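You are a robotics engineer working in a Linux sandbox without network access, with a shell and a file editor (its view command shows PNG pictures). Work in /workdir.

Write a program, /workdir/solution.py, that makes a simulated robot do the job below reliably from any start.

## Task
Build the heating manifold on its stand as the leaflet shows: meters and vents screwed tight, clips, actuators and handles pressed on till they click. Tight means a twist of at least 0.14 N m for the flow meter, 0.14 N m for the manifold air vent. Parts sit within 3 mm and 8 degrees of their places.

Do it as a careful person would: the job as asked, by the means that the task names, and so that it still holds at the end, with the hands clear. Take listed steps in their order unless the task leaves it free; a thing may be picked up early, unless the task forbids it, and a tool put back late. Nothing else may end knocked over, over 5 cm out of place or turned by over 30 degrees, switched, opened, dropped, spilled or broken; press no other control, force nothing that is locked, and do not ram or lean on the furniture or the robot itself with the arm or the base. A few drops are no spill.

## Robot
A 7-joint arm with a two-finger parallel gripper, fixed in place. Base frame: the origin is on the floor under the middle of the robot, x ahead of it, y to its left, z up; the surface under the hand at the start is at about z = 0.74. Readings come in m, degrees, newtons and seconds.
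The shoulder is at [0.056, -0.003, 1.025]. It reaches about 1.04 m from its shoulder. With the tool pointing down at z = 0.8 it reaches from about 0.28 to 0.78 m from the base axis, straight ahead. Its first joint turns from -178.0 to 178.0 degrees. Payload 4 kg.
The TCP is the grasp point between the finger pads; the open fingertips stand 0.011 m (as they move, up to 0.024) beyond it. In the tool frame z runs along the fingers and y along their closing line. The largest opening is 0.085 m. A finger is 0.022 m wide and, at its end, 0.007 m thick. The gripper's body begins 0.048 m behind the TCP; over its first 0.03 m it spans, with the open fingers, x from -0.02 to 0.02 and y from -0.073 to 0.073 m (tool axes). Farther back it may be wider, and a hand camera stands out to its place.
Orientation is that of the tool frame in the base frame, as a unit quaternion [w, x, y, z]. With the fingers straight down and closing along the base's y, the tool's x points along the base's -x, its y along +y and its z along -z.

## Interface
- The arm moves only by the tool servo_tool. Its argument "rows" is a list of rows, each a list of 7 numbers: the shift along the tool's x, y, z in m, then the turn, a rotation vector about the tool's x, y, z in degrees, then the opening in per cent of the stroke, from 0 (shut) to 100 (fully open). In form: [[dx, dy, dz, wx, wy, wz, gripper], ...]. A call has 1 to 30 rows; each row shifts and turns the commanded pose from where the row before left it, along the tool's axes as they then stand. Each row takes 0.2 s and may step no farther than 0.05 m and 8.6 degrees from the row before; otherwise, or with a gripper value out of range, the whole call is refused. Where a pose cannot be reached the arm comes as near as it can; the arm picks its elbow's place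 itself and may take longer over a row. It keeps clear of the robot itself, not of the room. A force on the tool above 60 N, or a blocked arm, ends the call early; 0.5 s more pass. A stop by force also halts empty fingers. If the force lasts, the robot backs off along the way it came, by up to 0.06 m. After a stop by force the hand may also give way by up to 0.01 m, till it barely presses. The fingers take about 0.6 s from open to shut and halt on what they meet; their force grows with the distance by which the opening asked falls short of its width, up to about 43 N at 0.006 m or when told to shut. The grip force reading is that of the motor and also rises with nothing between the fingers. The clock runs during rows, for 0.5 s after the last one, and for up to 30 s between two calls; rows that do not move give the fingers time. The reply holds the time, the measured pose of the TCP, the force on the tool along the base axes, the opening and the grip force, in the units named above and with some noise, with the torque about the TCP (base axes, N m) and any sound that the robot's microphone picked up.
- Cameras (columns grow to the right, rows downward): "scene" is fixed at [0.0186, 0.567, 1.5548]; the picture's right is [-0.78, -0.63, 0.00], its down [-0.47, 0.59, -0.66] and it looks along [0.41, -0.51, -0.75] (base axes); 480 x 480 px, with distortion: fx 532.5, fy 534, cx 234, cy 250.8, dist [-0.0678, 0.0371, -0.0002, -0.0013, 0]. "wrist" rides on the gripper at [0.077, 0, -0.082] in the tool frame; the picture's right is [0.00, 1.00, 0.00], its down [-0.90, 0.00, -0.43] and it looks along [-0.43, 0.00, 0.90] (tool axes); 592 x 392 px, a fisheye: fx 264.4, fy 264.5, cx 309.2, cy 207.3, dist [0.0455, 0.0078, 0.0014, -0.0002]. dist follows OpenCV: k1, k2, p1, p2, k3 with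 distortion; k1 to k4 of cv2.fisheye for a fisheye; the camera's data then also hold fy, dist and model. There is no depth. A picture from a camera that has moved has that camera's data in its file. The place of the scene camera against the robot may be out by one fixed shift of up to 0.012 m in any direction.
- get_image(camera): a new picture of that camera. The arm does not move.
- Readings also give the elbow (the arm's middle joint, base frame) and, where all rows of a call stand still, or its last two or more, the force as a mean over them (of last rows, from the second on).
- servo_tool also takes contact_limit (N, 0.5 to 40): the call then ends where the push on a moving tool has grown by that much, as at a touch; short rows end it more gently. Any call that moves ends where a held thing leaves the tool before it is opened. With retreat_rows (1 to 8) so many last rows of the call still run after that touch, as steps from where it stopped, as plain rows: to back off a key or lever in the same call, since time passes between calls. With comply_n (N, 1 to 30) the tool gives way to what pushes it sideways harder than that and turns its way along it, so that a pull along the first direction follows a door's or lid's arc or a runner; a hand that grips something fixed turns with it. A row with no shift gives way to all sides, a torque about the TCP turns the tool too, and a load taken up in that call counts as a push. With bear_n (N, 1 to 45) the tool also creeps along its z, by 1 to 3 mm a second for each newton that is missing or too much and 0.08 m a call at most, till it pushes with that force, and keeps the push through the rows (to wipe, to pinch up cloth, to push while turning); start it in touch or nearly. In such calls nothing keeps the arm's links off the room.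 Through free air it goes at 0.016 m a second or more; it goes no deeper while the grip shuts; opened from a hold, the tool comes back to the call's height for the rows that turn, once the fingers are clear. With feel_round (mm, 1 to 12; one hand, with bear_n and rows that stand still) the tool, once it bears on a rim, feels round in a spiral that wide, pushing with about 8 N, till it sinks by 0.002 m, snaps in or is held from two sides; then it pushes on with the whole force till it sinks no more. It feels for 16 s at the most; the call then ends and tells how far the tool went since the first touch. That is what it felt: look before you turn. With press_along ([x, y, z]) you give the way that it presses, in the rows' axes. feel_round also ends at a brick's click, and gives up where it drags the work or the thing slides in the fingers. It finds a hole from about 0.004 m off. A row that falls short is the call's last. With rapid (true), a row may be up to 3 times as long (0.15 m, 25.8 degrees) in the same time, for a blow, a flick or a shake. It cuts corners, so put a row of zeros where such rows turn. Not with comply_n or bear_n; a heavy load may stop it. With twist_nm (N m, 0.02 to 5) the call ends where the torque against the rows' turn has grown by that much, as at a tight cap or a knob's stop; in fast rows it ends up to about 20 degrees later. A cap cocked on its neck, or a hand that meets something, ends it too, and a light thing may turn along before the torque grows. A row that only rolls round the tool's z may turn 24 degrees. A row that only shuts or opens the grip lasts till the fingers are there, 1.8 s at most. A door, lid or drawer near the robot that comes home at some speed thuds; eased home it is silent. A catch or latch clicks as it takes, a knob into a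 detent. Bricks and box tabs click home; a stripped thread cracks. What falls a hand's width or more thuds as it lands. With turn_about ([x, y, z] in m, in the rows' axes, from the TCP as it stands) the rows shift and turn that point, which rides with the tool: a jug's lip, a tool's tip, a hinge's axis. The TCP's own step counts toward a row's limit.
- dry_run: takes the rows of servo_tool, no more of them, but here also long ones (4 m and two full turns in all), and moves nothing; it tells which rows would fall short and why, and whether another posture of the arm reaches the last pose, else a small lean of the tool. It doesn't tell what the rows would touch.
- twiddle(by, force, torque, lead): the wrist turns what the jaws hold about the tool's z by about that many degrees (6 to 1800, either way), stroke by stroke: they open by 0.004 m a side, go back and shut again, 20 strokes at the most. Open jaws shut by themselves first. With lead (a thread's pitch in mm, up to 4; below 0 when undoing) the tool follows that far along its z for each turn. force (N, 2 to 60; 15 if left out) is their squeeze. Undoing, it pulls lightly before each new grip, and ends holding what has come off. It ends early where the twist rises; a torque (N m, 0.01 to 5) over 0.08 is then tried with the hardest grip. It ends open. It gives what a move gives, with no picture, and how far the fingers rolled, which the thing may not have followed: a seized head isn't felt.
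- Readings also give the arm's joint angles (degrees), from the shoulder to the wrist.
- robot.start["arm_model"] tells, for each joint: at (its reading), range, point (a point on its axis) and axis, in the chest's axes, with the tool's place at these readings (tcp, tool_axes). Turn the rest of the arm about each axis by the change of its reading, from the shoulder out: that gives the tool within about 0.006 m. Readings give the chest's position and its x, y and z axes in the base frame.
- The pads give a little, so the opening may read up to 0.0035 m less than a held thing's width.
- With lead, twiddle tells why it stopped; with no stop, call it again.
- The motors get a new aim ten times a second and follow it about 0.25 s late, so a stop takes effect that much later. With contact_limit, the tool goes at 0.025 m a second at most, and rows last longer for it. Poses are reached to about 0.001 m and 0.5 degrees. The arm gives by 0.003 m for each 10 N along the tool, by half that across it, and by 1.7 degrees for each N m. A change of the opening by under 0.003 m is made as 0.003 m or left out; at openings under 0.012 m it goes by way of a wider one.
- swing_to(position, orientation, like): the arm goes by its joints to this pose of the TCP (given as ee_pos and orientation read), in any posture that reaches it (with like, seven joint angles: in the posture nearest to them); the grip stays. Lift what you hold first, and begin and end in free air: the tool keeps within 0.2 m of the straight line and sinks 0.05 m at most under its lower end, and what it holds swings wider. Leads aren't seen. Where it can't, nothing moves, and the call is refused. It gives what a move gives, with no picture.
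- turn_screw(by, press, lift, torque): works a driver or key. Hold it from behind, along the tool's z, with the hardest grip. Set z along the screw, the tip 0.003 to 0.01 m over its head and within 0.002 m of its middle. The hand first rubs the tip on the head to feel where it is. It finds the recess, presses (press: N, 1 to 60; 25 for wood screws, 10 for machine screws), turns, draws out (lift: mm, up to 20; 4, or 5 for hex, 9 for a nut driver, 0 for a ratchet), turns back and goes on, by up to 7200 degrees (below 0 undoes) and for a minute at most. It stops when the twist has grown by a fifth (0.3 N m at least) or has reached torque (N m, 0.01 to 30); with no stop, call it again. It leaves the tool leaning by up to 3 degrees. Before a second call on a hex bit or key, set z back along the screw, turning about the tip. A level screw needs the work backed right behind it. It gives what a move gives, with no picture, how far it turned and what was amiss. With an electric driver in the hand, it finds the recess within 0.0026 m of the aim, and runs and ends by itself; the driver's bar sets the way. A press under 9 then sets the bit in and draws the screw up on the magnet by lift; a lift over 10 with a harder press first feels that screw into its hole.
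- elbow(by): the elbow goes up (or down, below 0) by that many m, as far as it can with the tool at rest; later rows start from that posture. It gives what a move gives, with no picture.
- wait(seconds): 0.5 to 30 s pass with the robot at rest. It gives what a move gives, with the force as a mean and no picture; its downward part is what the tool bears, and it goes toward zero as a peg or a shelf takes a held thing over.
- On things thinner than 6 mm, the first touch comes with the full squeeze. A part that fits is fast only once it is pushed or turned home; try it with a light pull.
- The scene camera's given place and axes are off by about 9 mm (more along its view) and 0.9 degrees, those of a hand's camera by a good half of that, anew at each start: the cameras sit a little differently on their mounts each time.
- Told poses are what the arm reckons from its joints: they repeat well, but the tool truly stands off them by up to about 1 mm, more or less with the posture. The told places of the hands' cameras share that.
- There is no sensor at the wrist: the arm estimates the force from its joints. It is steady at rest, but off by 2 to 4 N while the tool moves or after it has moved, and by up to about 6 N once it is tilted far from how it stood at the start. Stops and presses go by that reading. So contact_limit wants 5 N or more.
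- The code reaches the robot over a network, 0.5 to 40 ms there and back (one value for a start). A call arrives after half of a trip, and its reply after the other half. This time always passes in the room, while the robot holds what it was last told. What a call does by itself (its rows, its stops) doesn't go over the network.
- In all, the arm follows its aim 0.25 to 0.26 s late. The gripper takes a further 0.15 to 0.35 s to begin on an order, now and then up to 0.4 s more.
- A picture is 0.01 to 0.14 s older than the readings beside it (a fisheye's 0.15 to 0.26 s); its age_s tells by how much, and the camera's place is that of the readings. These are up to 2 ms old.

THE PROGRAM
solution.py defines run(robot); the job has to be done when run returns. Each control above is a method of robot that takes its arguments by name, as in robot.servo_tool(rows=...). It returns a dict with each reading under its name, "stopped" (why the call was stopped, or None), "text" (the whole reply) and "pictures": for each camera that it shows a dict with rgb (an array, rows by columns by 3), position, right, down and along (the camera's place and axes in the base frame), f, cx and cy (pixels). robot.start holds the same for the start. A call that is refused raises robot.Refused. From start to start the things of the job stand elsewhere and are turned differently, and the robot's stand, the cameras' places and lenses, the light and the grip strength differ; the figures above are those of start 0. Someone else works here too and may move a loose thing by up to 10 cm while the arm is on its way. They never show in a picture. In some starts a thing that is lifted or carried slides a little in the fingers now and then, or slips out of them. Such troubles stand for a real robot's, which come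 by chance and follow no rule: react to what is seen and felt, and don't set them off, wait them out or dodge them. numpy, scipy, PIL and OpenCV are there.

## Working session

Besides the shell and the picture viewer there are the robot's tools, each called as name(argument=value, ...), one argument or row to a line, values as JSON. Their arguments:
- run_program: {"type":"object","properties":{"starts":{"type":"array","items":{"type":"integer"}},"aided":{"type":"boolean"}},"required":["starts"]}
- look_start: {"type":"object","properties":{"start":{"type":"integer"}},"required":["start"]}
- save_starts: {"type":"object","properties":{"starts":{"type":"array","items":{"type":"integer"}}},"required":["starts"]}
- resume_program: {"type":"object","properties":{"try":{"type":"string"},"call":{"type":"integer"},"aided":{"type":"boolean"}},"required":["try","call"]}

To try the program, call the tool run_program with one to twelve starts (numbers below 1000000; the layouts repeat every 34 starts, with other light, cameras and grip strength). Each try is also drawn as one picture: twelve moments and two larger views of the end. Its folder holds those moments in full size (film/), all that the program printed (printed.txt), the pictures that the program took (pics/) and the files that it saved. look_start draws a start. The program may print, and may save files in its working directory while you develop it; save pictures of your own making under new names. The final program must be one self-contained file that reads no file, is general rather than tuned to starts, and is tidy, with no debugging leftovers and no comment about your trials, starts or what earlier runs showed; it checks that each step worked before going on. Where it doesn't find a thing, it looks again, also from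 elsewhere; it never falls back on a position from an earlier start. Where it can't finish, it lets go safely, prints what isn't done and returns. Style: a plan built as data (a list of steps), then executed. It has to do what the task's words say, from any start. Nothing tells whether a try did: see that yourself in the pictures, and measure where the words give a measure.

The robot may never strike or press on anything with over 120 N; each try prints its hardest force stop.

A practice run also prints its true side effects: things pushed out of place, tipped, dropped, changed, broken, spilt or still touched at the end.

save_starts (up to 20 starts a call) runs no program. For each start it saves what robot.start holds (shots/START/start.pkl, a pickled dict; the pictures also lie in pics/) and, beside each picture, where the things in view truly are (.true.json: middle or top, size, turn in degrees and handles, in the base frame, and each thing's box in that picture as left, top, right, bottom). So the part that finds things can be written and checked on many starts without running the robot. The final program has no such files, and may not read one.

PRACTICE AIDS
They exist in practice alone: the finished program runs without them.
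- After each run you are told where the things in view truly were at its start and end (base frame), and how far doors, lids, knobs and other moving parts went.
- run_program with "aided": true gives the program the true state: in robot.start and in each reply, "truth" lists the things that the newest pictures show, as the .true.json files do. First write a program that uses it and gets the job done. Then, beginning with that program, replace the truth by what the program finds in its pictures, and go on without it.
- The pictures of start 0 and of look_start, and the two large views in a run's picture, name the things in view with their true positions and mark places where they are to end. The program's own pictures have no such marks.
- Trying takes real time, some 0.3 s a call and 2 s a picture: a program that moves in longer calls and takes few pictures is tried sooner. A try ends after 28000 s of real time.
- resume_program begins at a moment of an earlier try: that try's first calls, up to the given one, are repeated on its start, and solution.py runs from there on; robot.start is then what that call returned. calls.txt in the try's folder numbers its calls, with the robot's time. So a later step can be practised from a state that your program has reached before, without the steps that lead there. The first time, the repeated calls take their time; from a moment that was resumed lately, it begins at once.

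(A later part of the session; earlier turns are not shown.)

View /workdir/tmp/m.png

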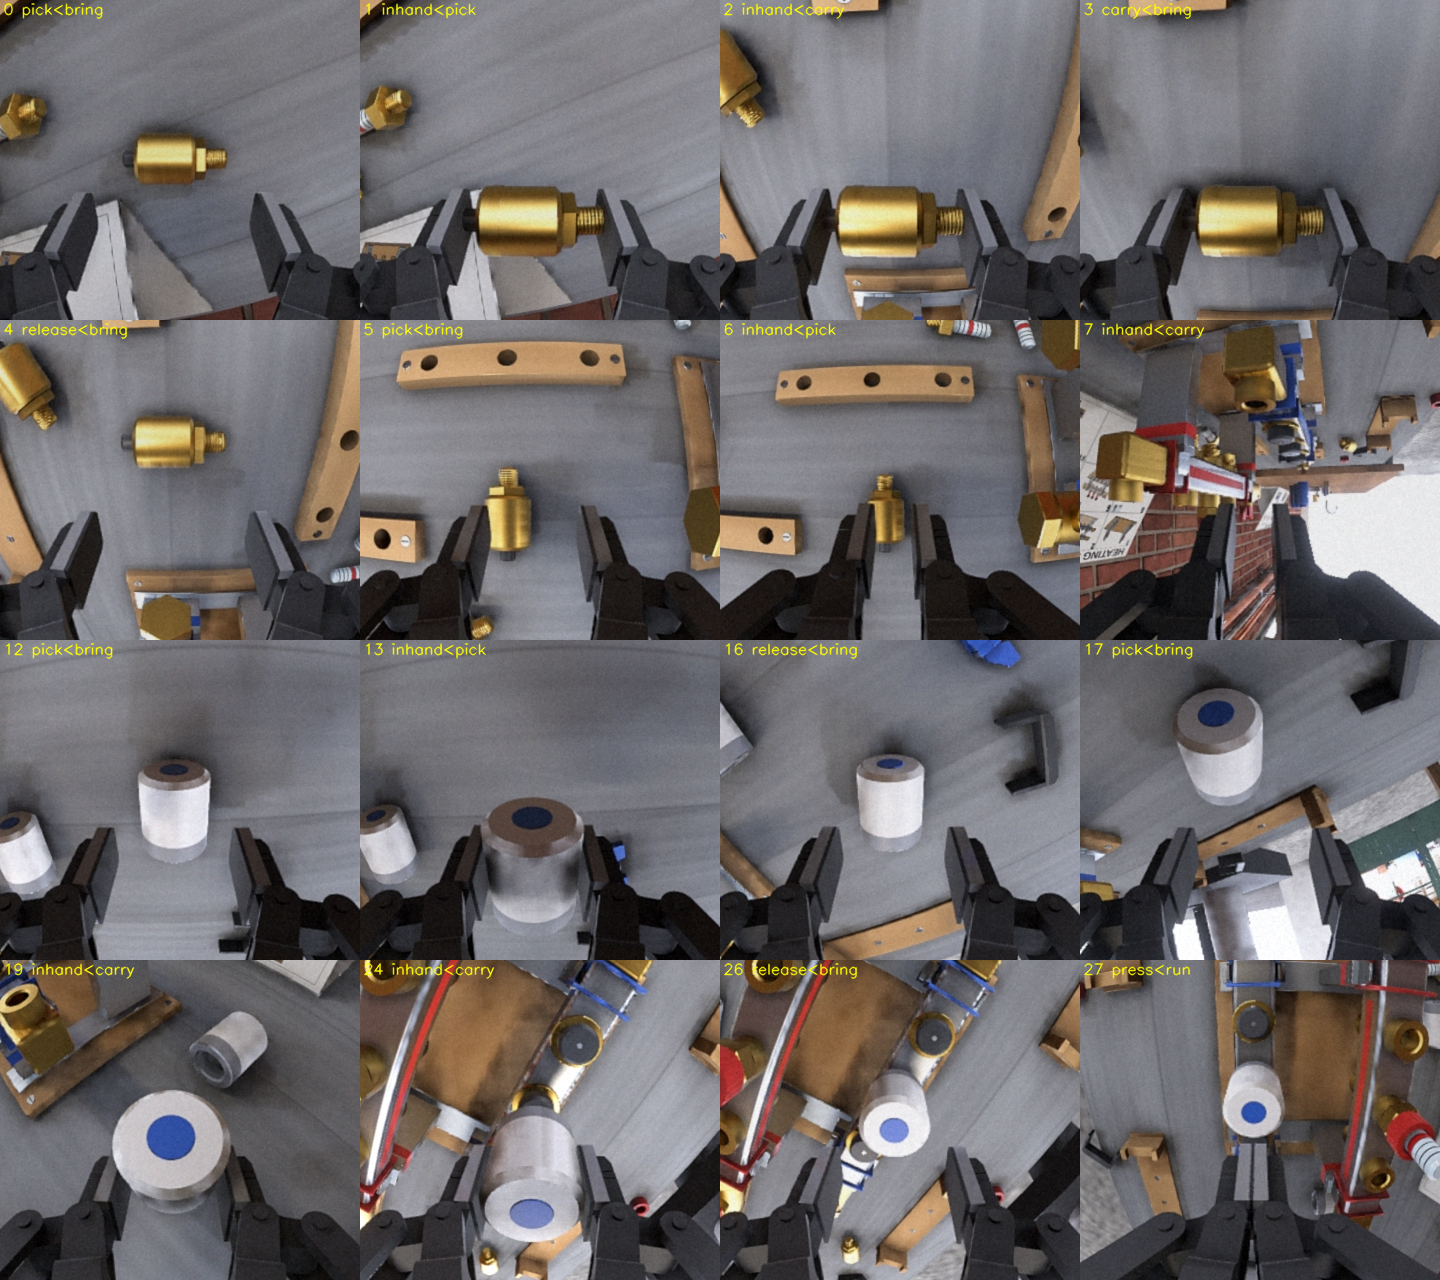

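```bash
cd /workdir && wc -l src/*.py dev/*.py && cat src/a_geom.py
```

```text
  164 src/a_geom.py
  128 src/b_parts.py
  171 src/c_vision.py
  276 src/d_arm.py
  146 src/e_plan.py
  136 dev/arm0.py
   71 dev/ba.py
   45 dev/base.py
   41 dev/d1.py
   47 dev/d2.py
   17 dev/d3.py
   62 dev/dims.py
   11 dev/e1.py
   37 dev/e2.py
   18 dev/e3.py
   38 dev/e4.py
   12 dev/e5.py
   10 dev/e6.py
   24 dev/e7.py
    4 dev/lib.py
   62 dev/motion.py
   26 dev/proxy.py
   14 dev/sh.py
   29 dev/tools.py
   47 dev/x0.py
    6 dev/x1.py
   11 dev/x2.py
 1653 total
import functools
import itertools
from dataclasses import dataclass, field

import cv2
import numpy as np
from scipy.spatial.transform import Rotation

MM = 0.001
X, Y, Z = np.eye(3)
BENCH = 0.74


# ---------------------------------------------------------------- poses

def unit(v):
    v = np.asarray(v, float)
    return v / (np.linalg.norm(v, axis=-1, keepdims=True) + 1e-12)


def pose(position=(0, 0, 0), axes=np.eye(3)):
    T = np.eye(4)
    T[:3, :3], T[:3, 3] = axes, position
    return T


def shift(x=0.0, y=0.0, z=0.0):
    return pose((x, y, z))


def at(x=0.0, y=0.0, z=0.0):
    """A shift given in mm."""
    return shift(x * MM, y * MM, z * MM)


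def turn(axis, degrees):
    return pose(axes=Rotation.from_rotvec(unit(axis) * np.radians(degrees)).as_matrix())


def inverse(T):
    return pose(-T[:3, :3].T @ T[:3, 3], T[:3, :3].T)


def apply(T, points):
    return np.asarray(points) @ T[:3, :3].T + T[:3, 3]


def nudged(T, twist, about):
    """T shifted by twist[:3] and turned by twist[3:] (radians) about a point."""
    R = Rotation.from_rotvec(twist[3:]).as_matrix()
    return pose(about + twist[:3] - R @ about, R) @ T


def angle(a, b):
    return float(np.degrees(np.arccos(np.clip(unit(a) @ unit(b), -1, 1))))


def heading(v):
    return float(np.degrees(np.arctan2(v[1], v[0])))


def wrap(degrees):
    return (degrees + 180) % 360 - 180


def ramp(x, low, high):
    return np.clip((x - low) / (high - low), 0, 1)


# ---------------------------------------------------------------- shapes

# Materials: two chroma values, (R-B)/sum and (R-G)/sum, and the lightness against the bench (nan: any).
MATERIALS = {
    "bench": (0, 0, 0), "steel": (0, 0, np.nan), "white": (0, 0, 1), "grey": (0, 0, np.nan), "black": (0, 0, -1),
    "red": (0.46, 0.44, np.nan), "blue": (-0.39, -0.11, np.nan), "wood": (0.25, 0.12, 0.3), "brass": (0.33, 0.11, 0.3),
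    "hole": (0.3, 0.11, -1), "vague": (np.nan, np.nan, np.nan),
}
MATERIAL_INDEX = {name: i for i, name in enumerate(MATERIALS)}
MATERIAL_LOOKS = np.array(list(MATERIALS.values()))


class Solid:
    """A convex prism or frustum, given in mm: an outline swept from low to high along an axis."""

    def __init__(self, material, outline, low, high, axis="z", taper=1.0):
        outline = np.array(outline, float)
        n, middle = len(outline), outline.mean(0)
        ends = [np.c_[outline, np.full(n, low)], np.c_[middle + (outline - middle) * taper, np.full(n, high)]]
        self.material = MATERIAL_INDEX[material]
        self.corners = v = np.vstack(ends)[:, {"x": [2, 0, 1], "y": [0, 2, 1], "z": [0, 1, 2]}[axis]] * MM
        i = np.arange(n)
        j = (i + 1) % n
        along = np.eye(3)["xyz".index(axis)]
        normals = unit(np.vstack([np.cross(v[j] - v[i], v[i + n] - v[i]), along, along]))
        anchors = v[np.r_[i, 0, n]]
        self.normals = normals * np.sign(((anchors - v.mean(0)) * normals).sum(1))[:, None]
        self.offsets = (self.normals * anchors).sum(1)
        self.edges = v[np.r_[np.c_[i, j], np.c_[i + n, j + n], np.c_[j, j + n]]]
        self.sides = self.normals[np.r_[np.c_[i, i * 0 + n], np.c_[i, i * 0 + n + 1], np.c_[i, j]]]
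        self.centre = v.mean(0)
        self.radius = np.linalg.norm(v - self.centre, axis=1).max()


def box(material, x, y, z):
    """Each extent is (low, high), or one number for a half width about zero."""
    (x0, x1), (y0, y1), (z0, z1) = [(-e, e) if np.isscalar(e) else sorted(e) for e in (x, y, z)]
    return Solid(material, [(x0, y0), (x1, y0), (x1, y1), (x0, y1)], z0, z1)


def rod(material, diameter, low, high, at=(0, 0), axis="z", sides=24, spin=0, taper=1.0):
    """A cylinder, or with six sides a hexagon whose diameter is across the flats."""
    flat = np.cos(np.pi / sides)
    radius = diameter / 2 / (flat if sides == 6 else (1 + flat) / 2)
    a = np.arange(sides) * 2 * np.pi / sides + np.radians(spin)
    return Solid(material, np.c_[np.cos(a), np.sin(a)] * radius + at, low, high, axis, taper)


class Shape:
    """A union of convex solids."""

    def __init__(self, solids):
        self.solids = solids
        self.corners = np.vstack([s.corners for s in solids])
        self.edges = np.vstack([s.edges for s in solids])
        self.sides = np.vstack([s.sides for s in solids])
        self.sharp = (self.sides[:, 0] * self.sides[:, 1]).sum(1) < 0.9
        self.centre = (self.corners.min(0) + self.corners.max(0)) / 2
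        self.radius = np.linalg.norm(self.corners - self.centre, axis=1).max()

    def outside(self, points):
        """How far each point is outside the shape, at least."""
        return np.min([(points @ s.normals.T - s.offsets).max(-1) for s in self.solids], 0)

    @functools.lru_cache(None)
    def skin(self, spacing_mm):
        """Points all over the surface, the sharp edges among them."""
        spacing, found = spacing_mm * MM, []
        for s in self.solids:
            found += [np.linspace(a, b, int(np.linalg.norm(b - a) / spacing) + 2) for a, b in s.edges]
        for s in self.solids:
            sides = [np.linspace(a, b, int((b - a) / spacing) + 2) for a, b in zip(s.corners.min(0), s.corners.max(0))]
            grid = np.stack(np.meshgrid(*sides), -1).reshape(-1, 3)
            height = grid @ s.normals.T - s.offsets
            near = (height.max(1) < 1e-6) & (height.max(1) > -spacing * 0.7)
            found.append(grid[near] - s.normals[height[near].argmax(1)] * height[near].max(1, keepdims=True))
        points = np.vstack(found)
        points = points[self.outside(points) > -0.5 * MM]
        return points[np.unique(np.floor(points / spacing * 1.4 + 0.01), axis=0, return_index=True)[1]]

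    def cast(self, origin, rays):
        """Distance along each unit ray to the first solid (inf: none), its material and its normal there."""
        depth, material, normal = np.full(len(rays), np.inf), np.zeros(len(rays), int), np.zeros_like(rays)
        for s in self.solids:
            to = s.centre - origin
            k = np.nonzero(to @ to - np.maximum(rays @ to, 0) ** 2 < s.radius ** 2)[0]
            if len(k):
                slope = rays[k] @ s.normals.T + 1e-12
                t = (s.offsets - s.normals @ origin) / slope
                entries = np.where(slope < 0, t, 0)
                enter = entries.max(1)
                first = (enter < np.where(slope > 0, t, np.inf).min(1)) & (enter < depth[k])
                k = k[first]
                depth[k], material[k], normal[k] = enter[first], s.material, s.normals[entries[first].argmax(1)]
        return depth, material, normal
```

```bash
cd /workdir && cat src/b_parts.py src/c_vision.py
```

```text
# ---------------------------------------------------------------- the things of the job (mm, z up when fitted)

SADDLE_X, BAR_Y, BAR_Z = 88, {"red": 45, "blue": -45}, {"red": 122, "blue": 67}
PORTS_X, VENT_X, STEM_X, PORT_Z = (-50, 0, 50), 128, -132, 28


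def stand_shape():
    solids = [box("wood", 124.4, 84.4, (0, 10))]
    for x in (-SADDLE_X, SADDLE_X):
        solids.append(box("steel", (x - 14.7, x + 14.7), 79.5, (10, 12)))
        for colour, y in BAR_Y.items():
            seat = BAR_Z[colour] - 16
            solids.append(box("steel", (x - 7.7, x + 7.7), (y - 26, y + 26), (10, seat)))
            solids.append(box(colour, (x - 7.9, x + 7.9), (y - 26.2, y + 26.2), (seat - 18.8, seat - 8.5)))
            solids += [box("vague", (x - 8, x + 8), (y + k * 15.5, y + k * 22), (seat, seat + 24)) for k in (1, -1)]
    return Shape(solids)


def bar_shape(colour):
    solids = [box("steel", (-100, 101), 15.6, 15.6), box(colour, 70, 15.8, (-6.3, 3.7)), box("brass", (101, 145), 14.2, 14.2),
              rod("brass", 31, -149, -112, axis="x"), rod("brass", 17.8, 0, 23, (STEM_X, 0)),
              box("brass", (STEM_X - 4, STEM_X + 4), 2.7, (23, 33))]
    solids += [rod("brass", 32, x, x + 11, axis="x", sides=6, spin=30) for x in (-159, -111)]
    solids += [box(colour, (x - 1.2, x + 1.2), 19.6, (-18, 18.9)) for x in (-98, -78, 78, 98)]
    solids += [rod("vague", 20, -40, -15, (x, 0), sides=12) for x in PORTS_X]
    for x in PORTS_X + (VENT_X,):
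        if colour == "red" or x == VENT_X:
            solids += [rod("brass", 24.3, 0, PORT_Z, (x, 0)), rod("hole", 12.5, 20, PORT_Z + 0.05, (x, 0))]
        else:
            solids += [rod("brass", 31.5, 0, 19.7, (x, 0)), rod("black", 23.4, 0, PORT_Z, (x, 0))]
    return Shape(solids)


def cradle_shape():
    return Shape([box("wood", 100, 21, (0, 6))] + [box("wood", (k * 78, k * 100), 24, (0, 36)) for k in (1, -1)])


def holder_shape(holes):
    return Shape([box("wood", holes[-1] + 26.3, 14.4, (0, 15))] + [rod("hole", 14.2, 1, 15.05, (x, 0)) for x in holes])


def clip_shape():
    bridge = [(-25.5, 26), (25.5, 26), (25.5, 33), (22.5, 36), (-22.5, 36), (-25.5, 33)]
    legs = [[(k * 25.5, 0), (k * 25.5, 26), (k * 21.5, 26), (k * 21.5, 5), (k * 24.5, 0)] for k in (1, -1)]
    return Shape([Solid("black", side, -8, 8, "y") for side in [bridge] + legs])


def handle_shape(colour):
    wings = [[(k * 9, 3), (k * 14, 3), (k * 25, 12), (k * 25, 21), (k * 13, 21), (k * 9, 16)] for k in (1, -1)]
    return Shape([box(colour, 9, 7.6, (0, 16))] + [Solid(colour, wing, -3, 3, "y") for wing in wings])


def meter_shape():
    return Shape([rod("brass", 11.2, 0, 12), rod("brass", 23.8, 12, 24, sides=6), rod("white", 14.4, 24, 62),
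                  rod("white", 14.4, 62, 64, taper=0.7), rod("red", 14.6, 40, 45)])


def ring_shape():
    return Shape([rod("red", 24.7, 0, 13.7), rod("vague", 17, -0.05, 13.75)])


def vent_shape():
    return Shape([rod("brass", 11.3, 0, 12), rod("brass", 22, 12, 18), rod("brass", 24.5, 18, 20, taper=1.16),
                  rod("brass", 28.4, 20, 49), rod("brass", 28.4, 49, 51.5, taper=0.82), rod("black", 9, 51.5, 58)])


def actuator_shape():
    return Shape([rod("grey", 40, 0, 11.5, sides=32), rod("white", 40.1, 11.5, 47, sides=32),
                  rod("white", 40.1, 47, 50, sides=32, taper=0.85), rod("blue", 15, 49, 50.1), rod("hole", 25, -0.05, 1)])
LYING, UPSIDE_DOWN = turn(X, 90), turn(X, 180)


@dataclass(eq=False)
class Kind:
    name: str
    shape: Shape
    count: int = 1
    spins: int = 1                      # in how many turns about its z it is the same
    rests: tuple = (np.eye(4),)         # the ways in which it lies on a level top
    grips: tuple = ()                   # closing axis, grip point (mm) and width (mm), the surest first
    stands: bool = True                 # whether its first rest is upright

    def resting(self, rest, place, yaw=0.0):
        """Its pose with its middle over a place on a level top."""
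        corners = apply(rest, self.shape.corners)
        return pose(place) @ turn(Z, yaw) @ pose(-np.r_[apply(rest, self.shape.centre)[:2], corners[:, 2].min()]) @ rest


def across(width, heights, axis=X):
    return tuple((axis, (0, 0, z), width) for z in heights)


def bar_kind(name, colour, balance):
    return Kind(name, bar_shape(colour), grips=tuple((Y, (balance + x, 0, 2), 32) for x in (0, -8, 8, -16, 16, -26, 26)))


STAND = Kind("stand", stand_shape())
CRADLE = Kind("cradle", cradle_shape(), 2, 2)
HOLDERS = [Kind("holder", holder_shape(holes), 1, 2) for holes in ((-60, 0, 60), (-30, 30))]
BARS = {"red": bar_kind("flow bar", "red", -12), "blue": bar_kind("return bar", "blue", -12)}
HANDLES = {colour: Kind(colour + " handle", handle_shape(colour), 1, 2, (np.eye(4), LYING, UPSIDE_DOWN),
                        across(50, [16]) + across(15.5, [9], Y)) for colour in BARS}
CLIP = Kind("saddle clip", clip_shape(), 4, 2, (np.eye(4), LYING, UPSIDE_DOWN, turn(Y, 90)),
            across(51, [27, 21]) + across(16, [31], Y) + across(10, [31], Z))
METER = Kind("flow meter", meter_shape(), 3, 24, (turn(X, 97), turn(X, 84)),
             across(14.4, [40, 46, 52]) + across(64, [32], Z), stands=False)
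RING = Kind("lock ring", ring_shape(), 3, 24, (np.eye(4), LYING), across(25, [7]) + across(14, [7], Z))
VENT = Kind("air vent", vent_shape(), 2, 24, (LYING,), across(28.4, [36, 42, 30]) + across(58, [29], Z), stands=False)
ACTUATOR = Kind("actuator", actuator_shape(), 3, 24, (np.eye(4), LYING, UPSIDE_DOWN),
                across(40, [30, 37, 23]) + across(50, [25], Z))
SMALL_KINDS = [ACTUATOR, VENT, METER, *HANDLES.values(), RING, CLIP]


@dataclass(eq=False)
class Thing:
    kind: Kind
    T: np.ndarray
    loose: bool = True

    @property
    def body(self):
        return self.kind.shape, self.T

    @property
    def centre(self):
        return apply(self.T, self.kind.shape.centre)


# ---------------------------------------------------------------- pictures

def chroma(rgb):
    total = rgb.sum(-1) + 30.0
    return np.stack([(rgb[..., 0] - rgb[..., 2]) / total, (rgb[..., 0] - rgb[..., 1]) / total], -1)


CAMERA = pose((0.077, 0, -0.082), np.c_[Y, unit((-0.9024, 0, -0.4308)), unit((-0.4308, 0, 0.9024))])


class View:
    """A picture of the hand's camera, taken with the TCP at a given place and the fingers at a given width."""

    def __init__(self, picture, tcp, width, mount):
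        self.rgb = picture["rgb"].astype(np.float32)
        self.focal = np.array([picture["f"], picture["fy"]])
        self.middle, self.lens = np.array([picture["cx"], picture["cy"]]), np.array(picture["dist"])
        axes = Rotation.from_matrix(np.array([picture["right"], picture["down"], picture["along"]]).T).as_matrix()
        self.tool, self.width = pose(tcp, axes @ CAMERA[:3, :3].T), width
        self.set_mount(mount)

    def set_mount(self, mount):
        """mount: the camera's true pose in the tool frame."""
        self.T = self.tool @ mount
        self.eye = self.T[:3, 3]

    def spread(self, r2):
        k = self.lens
        return 1 + r2 * (k[0] + r2 * (k[1] + r2 * (k[2] + r2 * k[3])))

    def project(self, points):
        c = (points - self.eye) @ self.T[:3, :3]
        r = np.hypot(c[..., 0], c[..., 1]) + 1e-12
        t = np.arctan2(r, c[..., 2])
        return c[..., :2] * (t * self.spread(t * t) / r)[..., None] * self.focal + self.middle

    def rays(self, pixels):
        xy = (pixels - self.middle) / self.focal
        t = r = np.linalg.norm(xy, axis=-1, keepdims=True) + 1e-12
        for _ in range(8):
            t = r / self.spread(t * t)
        return np.concatenate([xy / r * np.sin(t), np.cos(t)], -1) @ self.T[:3, :3].T

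    def shows(self, pixels, margin=2):
        inside = ((pixels > margin) & (pixels < np.array(self.rgb.shape[1::-1]) - 1 - margin)).all(-1)
        return inside & (np.linalg.norm((pixels - self.middle) / self.focal, axis=-1) < 1.1)


def sample(image, pixels):
    flat = np.ascontiguousarray(pixels, np.float32).reshape(-1, 2)
    count = len(flat)
    flat = np.resize(flat, (count // 1024 + 1, 1024, 2))
    values = cv2.remap(image, flat, None, cv2.INTER_LINEAR, borderMode=cv2.BORDER_REPLICATE)
    return values.reshape((-1,) + image.shape[2:])[:count].reshape(pixels.shape[:-1] + image.shape[2:])


def first_hits(view, rays, bodies):
    """Depth, material, surface normal and index of the first of the bodies (shape, pose) that each ray meets."""
    depth, material, which = np.full(len(rays), np.inf), np.zeros(len(rays), int), np.full(len(rays), -1)
    facet = np.zeros_like(rays)
    for i, (shape, T) in enumerate(bodies):
        to = apply(T, shape.centre) - view.eye
        k = np.nonzero(to @ to - np.maximum(rays @ to, 0) ** 2 < shape.radius ** 2)[0]
        if len(k):
            d, m, n = shape.cast(apply(inverse(T), view.eye), rays[k] @ T[:3, :3])
            nearer = d < depth[k]
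            k = k[nearer]
            depth[k], material[k], facet[k], which[k] = d[nearer], m[nearer], n[nearer] @ T[:3, :3].T, i
    return depth, material, facet, which


# ---------------------------------------------------------------- fitting shapes to the edges in pictures

STEP = 0.5


def outline(shape, T, view, others=(), spacing=2.5):
    """Visible points on the shape's edges: places, pixels, normals, and how the look changes across them."""
    eye = apply(inverse(T), view.eye)
    facing = np.einsum("esk,ek->es", shape.sides, eye - shape.edges.mean(1)) > 0
    rim = np.nonzero(facing[:, 0] != facing[:, 1])[0]
    chosen = np.r_[rim, np.nonzero(facing.all(1) & shape.sharp)[0]]
    ends = apply(T, shape.edges[chosen])
    length = np.linalg.norm(np.diff(view.project(ends), axis=1)[:, 0], axis=1).clip(1e-6, 600)
    total = np.cumsum(length)
    marks = np.arange(spacing / 2, total[-1], spacing)
    k = np.searchsorted(total, marks)
    along = ends[k, 1] - ends[k, 0]
    points = ends[k, 1] - along * ((total[k] - marks) / length[k])[:, None]
    pixels = view.project(points)
    normals = unit(view.project(points + unit(along) * 1e-4) - pixels)[:, ::-1] * [1, -1]
    keep = view.shows(pixels, 4)
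    points, pixels, normals, edge = points[keep], pixels[keep], normals[keep], chosen[k][keep]
    rays = view.rays(np.vstack([pixels + 0.4 * normals, pixels - 0.4 * normals]))
    depth, material, facet, which = (np.stack(np.split(a, 2)) for a in first_hits(view, rays, [(shape, T), *others]))
    distance = np.linalg.norm(points - view.eye, axis=1)
    change = MATERIAL_LOOKS[material[0]] - MATERIAL_LOOKS[material[1]]
    coloured = np.hypot(change[:, 0], change[:, 1]) > 0.15
    keep = (depth > distance * 0.975).all(0) & ((depth < distance * 1.04) & (which == 0)).any(0)
    rise = (facet[0] * facet[1]).sum(1) < 0.9
    keep &= ~np.isnan(change[:, 0]) & (coloured | (np.abs(change[:, 2]) > 0.5) | rise)
    change[coloured, 2], change[~coloured, :2] = 0, 0
    return points[keep], pixels[keep], normals[keep], unit(np.nan_to_num(change[keep])), edge[keep]


def edge_profiles(view, pixels, normals, change, reach):
    """How well the expected edge shows at each half pixel along the normals; only the peaks are kept."""
    half = int(reach / STEP)
    steps = np.arange(-half - 6, half + 7) * STEP
    line = pixels[:, None] + steps[:, None] * normals[:, None]
    across = normals[:, None, ::-1] * [1, -1]
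    rgb = sum(sample(view.rgb, line + k * across) for k in (-1, 0, 1)) / 3

    def at(k):
        return rgb[:, 6 + k:len(steps) - 6 + k]

    slope = (at(1) + at(2) - at(-1) - at(-2)) / 2
    grey = slope.mean(-1)
    strength = np.sqrt(grey ** 2 + 3 * ((slope - grey[..., None]) ** 2).mean(-1))
    ahead, behind = (at(2) + at(3) + at(4)) / 3, (at(-2) + at(-3) + at(-4)) / 3
    tint = np.einsum("nkc,nc->nk", chroma(ahead) - chroma(behind), change[:, :2])
    light = np.log((ahead.sum(-1) + 30) / (behind.sum(-1) + 30)) * change[:, 2:]
    uncoloured = ~change[:, :2].any(1, keepdims=True)
    strength = strength * np.maximum(ramp(tint, 0.02, 0.14) + ramp(light, 0.02, 0.2), 0.5 * uncoloured)
    left, mid, right = strength[:, :-2], strength[:, 1:-1], strength[:, 2:]
    peak = (mid > left) & (mid >= right)
    offset = steps[7:-7] + STEP * np.where(peak, (right - left) / (2 * (2 * mid - left - right) + 1e-6), 0)
    score = peak * mid ** 2 / (mid ** 2 + 12.0 ** 2) * np.sqrt(mid / (mid.max(1, keepdims=True) + 1e-6))
    best = np.argsort(-score, axis=1)[:, :4]
    return np.take_along_axis(offset, best, 1), np.take_along_axis(score, best, 1)


def observe(shape, T, view, others, reach):
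    """Edge points, the pixels that each moves across its edge per metre, and where edges show near it."""
    points, pixels, normals, change, edge = outline(shape, T, view, others)
    gain = np.stack([((view.project(points + e * 1e-4) - pixels) * normals).sum(1) / 1e-4 for e in np.eye(3)], 1)
    return (points, gain, *edge_profiles(view, pixels, normals, change, reach), edge)


def agree(J, offsets, scores, stiffness, start, blur):
    """The parameters that bring most points onto edges, by annealed least squares; stiffness pulls them to start."""
    x = np.zeros(J.shape[1])
    for sigma in np.geomspace(blur, 0.6, 7):
        for _ in range(2):
            miss = offsets - (J @ x)[:, None]
            w = scores * np.exp(-0.5 * (miss / sigma) ** 2)
            w /= (w.sum(1, keepdims=True) + 0.2) * max(sigma, 1.0) ** 2
            H = J.T @ (J * w.sum(1)[:, None]) + np.diag(stiffness)
            x = x + np.linalg.solve(H, J.T @ (w * miss).sum(1) + stiffness * (start - x))
    support = (scores * np.exp(-0.5 * ((offsets - (J @ x)[:, None]) / 0.9) ** 2)).max(1)
    return x, support


def fit(shape, T, views, sigma, others=lambda view: (), reaches=(6, 3), axes=np.eye(3)):
    """Refine a pose on the edges in the views. sigma: how unsure it is along (mm) and about (degrees) the axes.

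    Returns the pose and the share of the outline that lies on edges."""
    stiffness = 1 / np.r_[np.array(sigma[:3]) * MM, np.radians(sigma[3:])].clip(1e-7) ** 2
    gone, support = np.zeros(6), np.zeros(1)
    for reach in reaches:
        centre = apply(T, shape.centre)
        points, gain, offsets, scores, _ = (np.concatenate(a) for a in zip(
            *[observe(shape, T, view, others(view), reach) for view in views]))
        if len(points) < 20:
            return T, 0.0
        J = np.c_[gain @ axes, np.cross(points - centre, gain) @ axes]
        x, support = agree(J, offsets, scores, stiffness, -gone, reach / 2)
        T, gone = nudged(T, np.r_[axes @ x[:3], axes @ x[3:]], centre), gone + x
    return T, float(support.mean())
```

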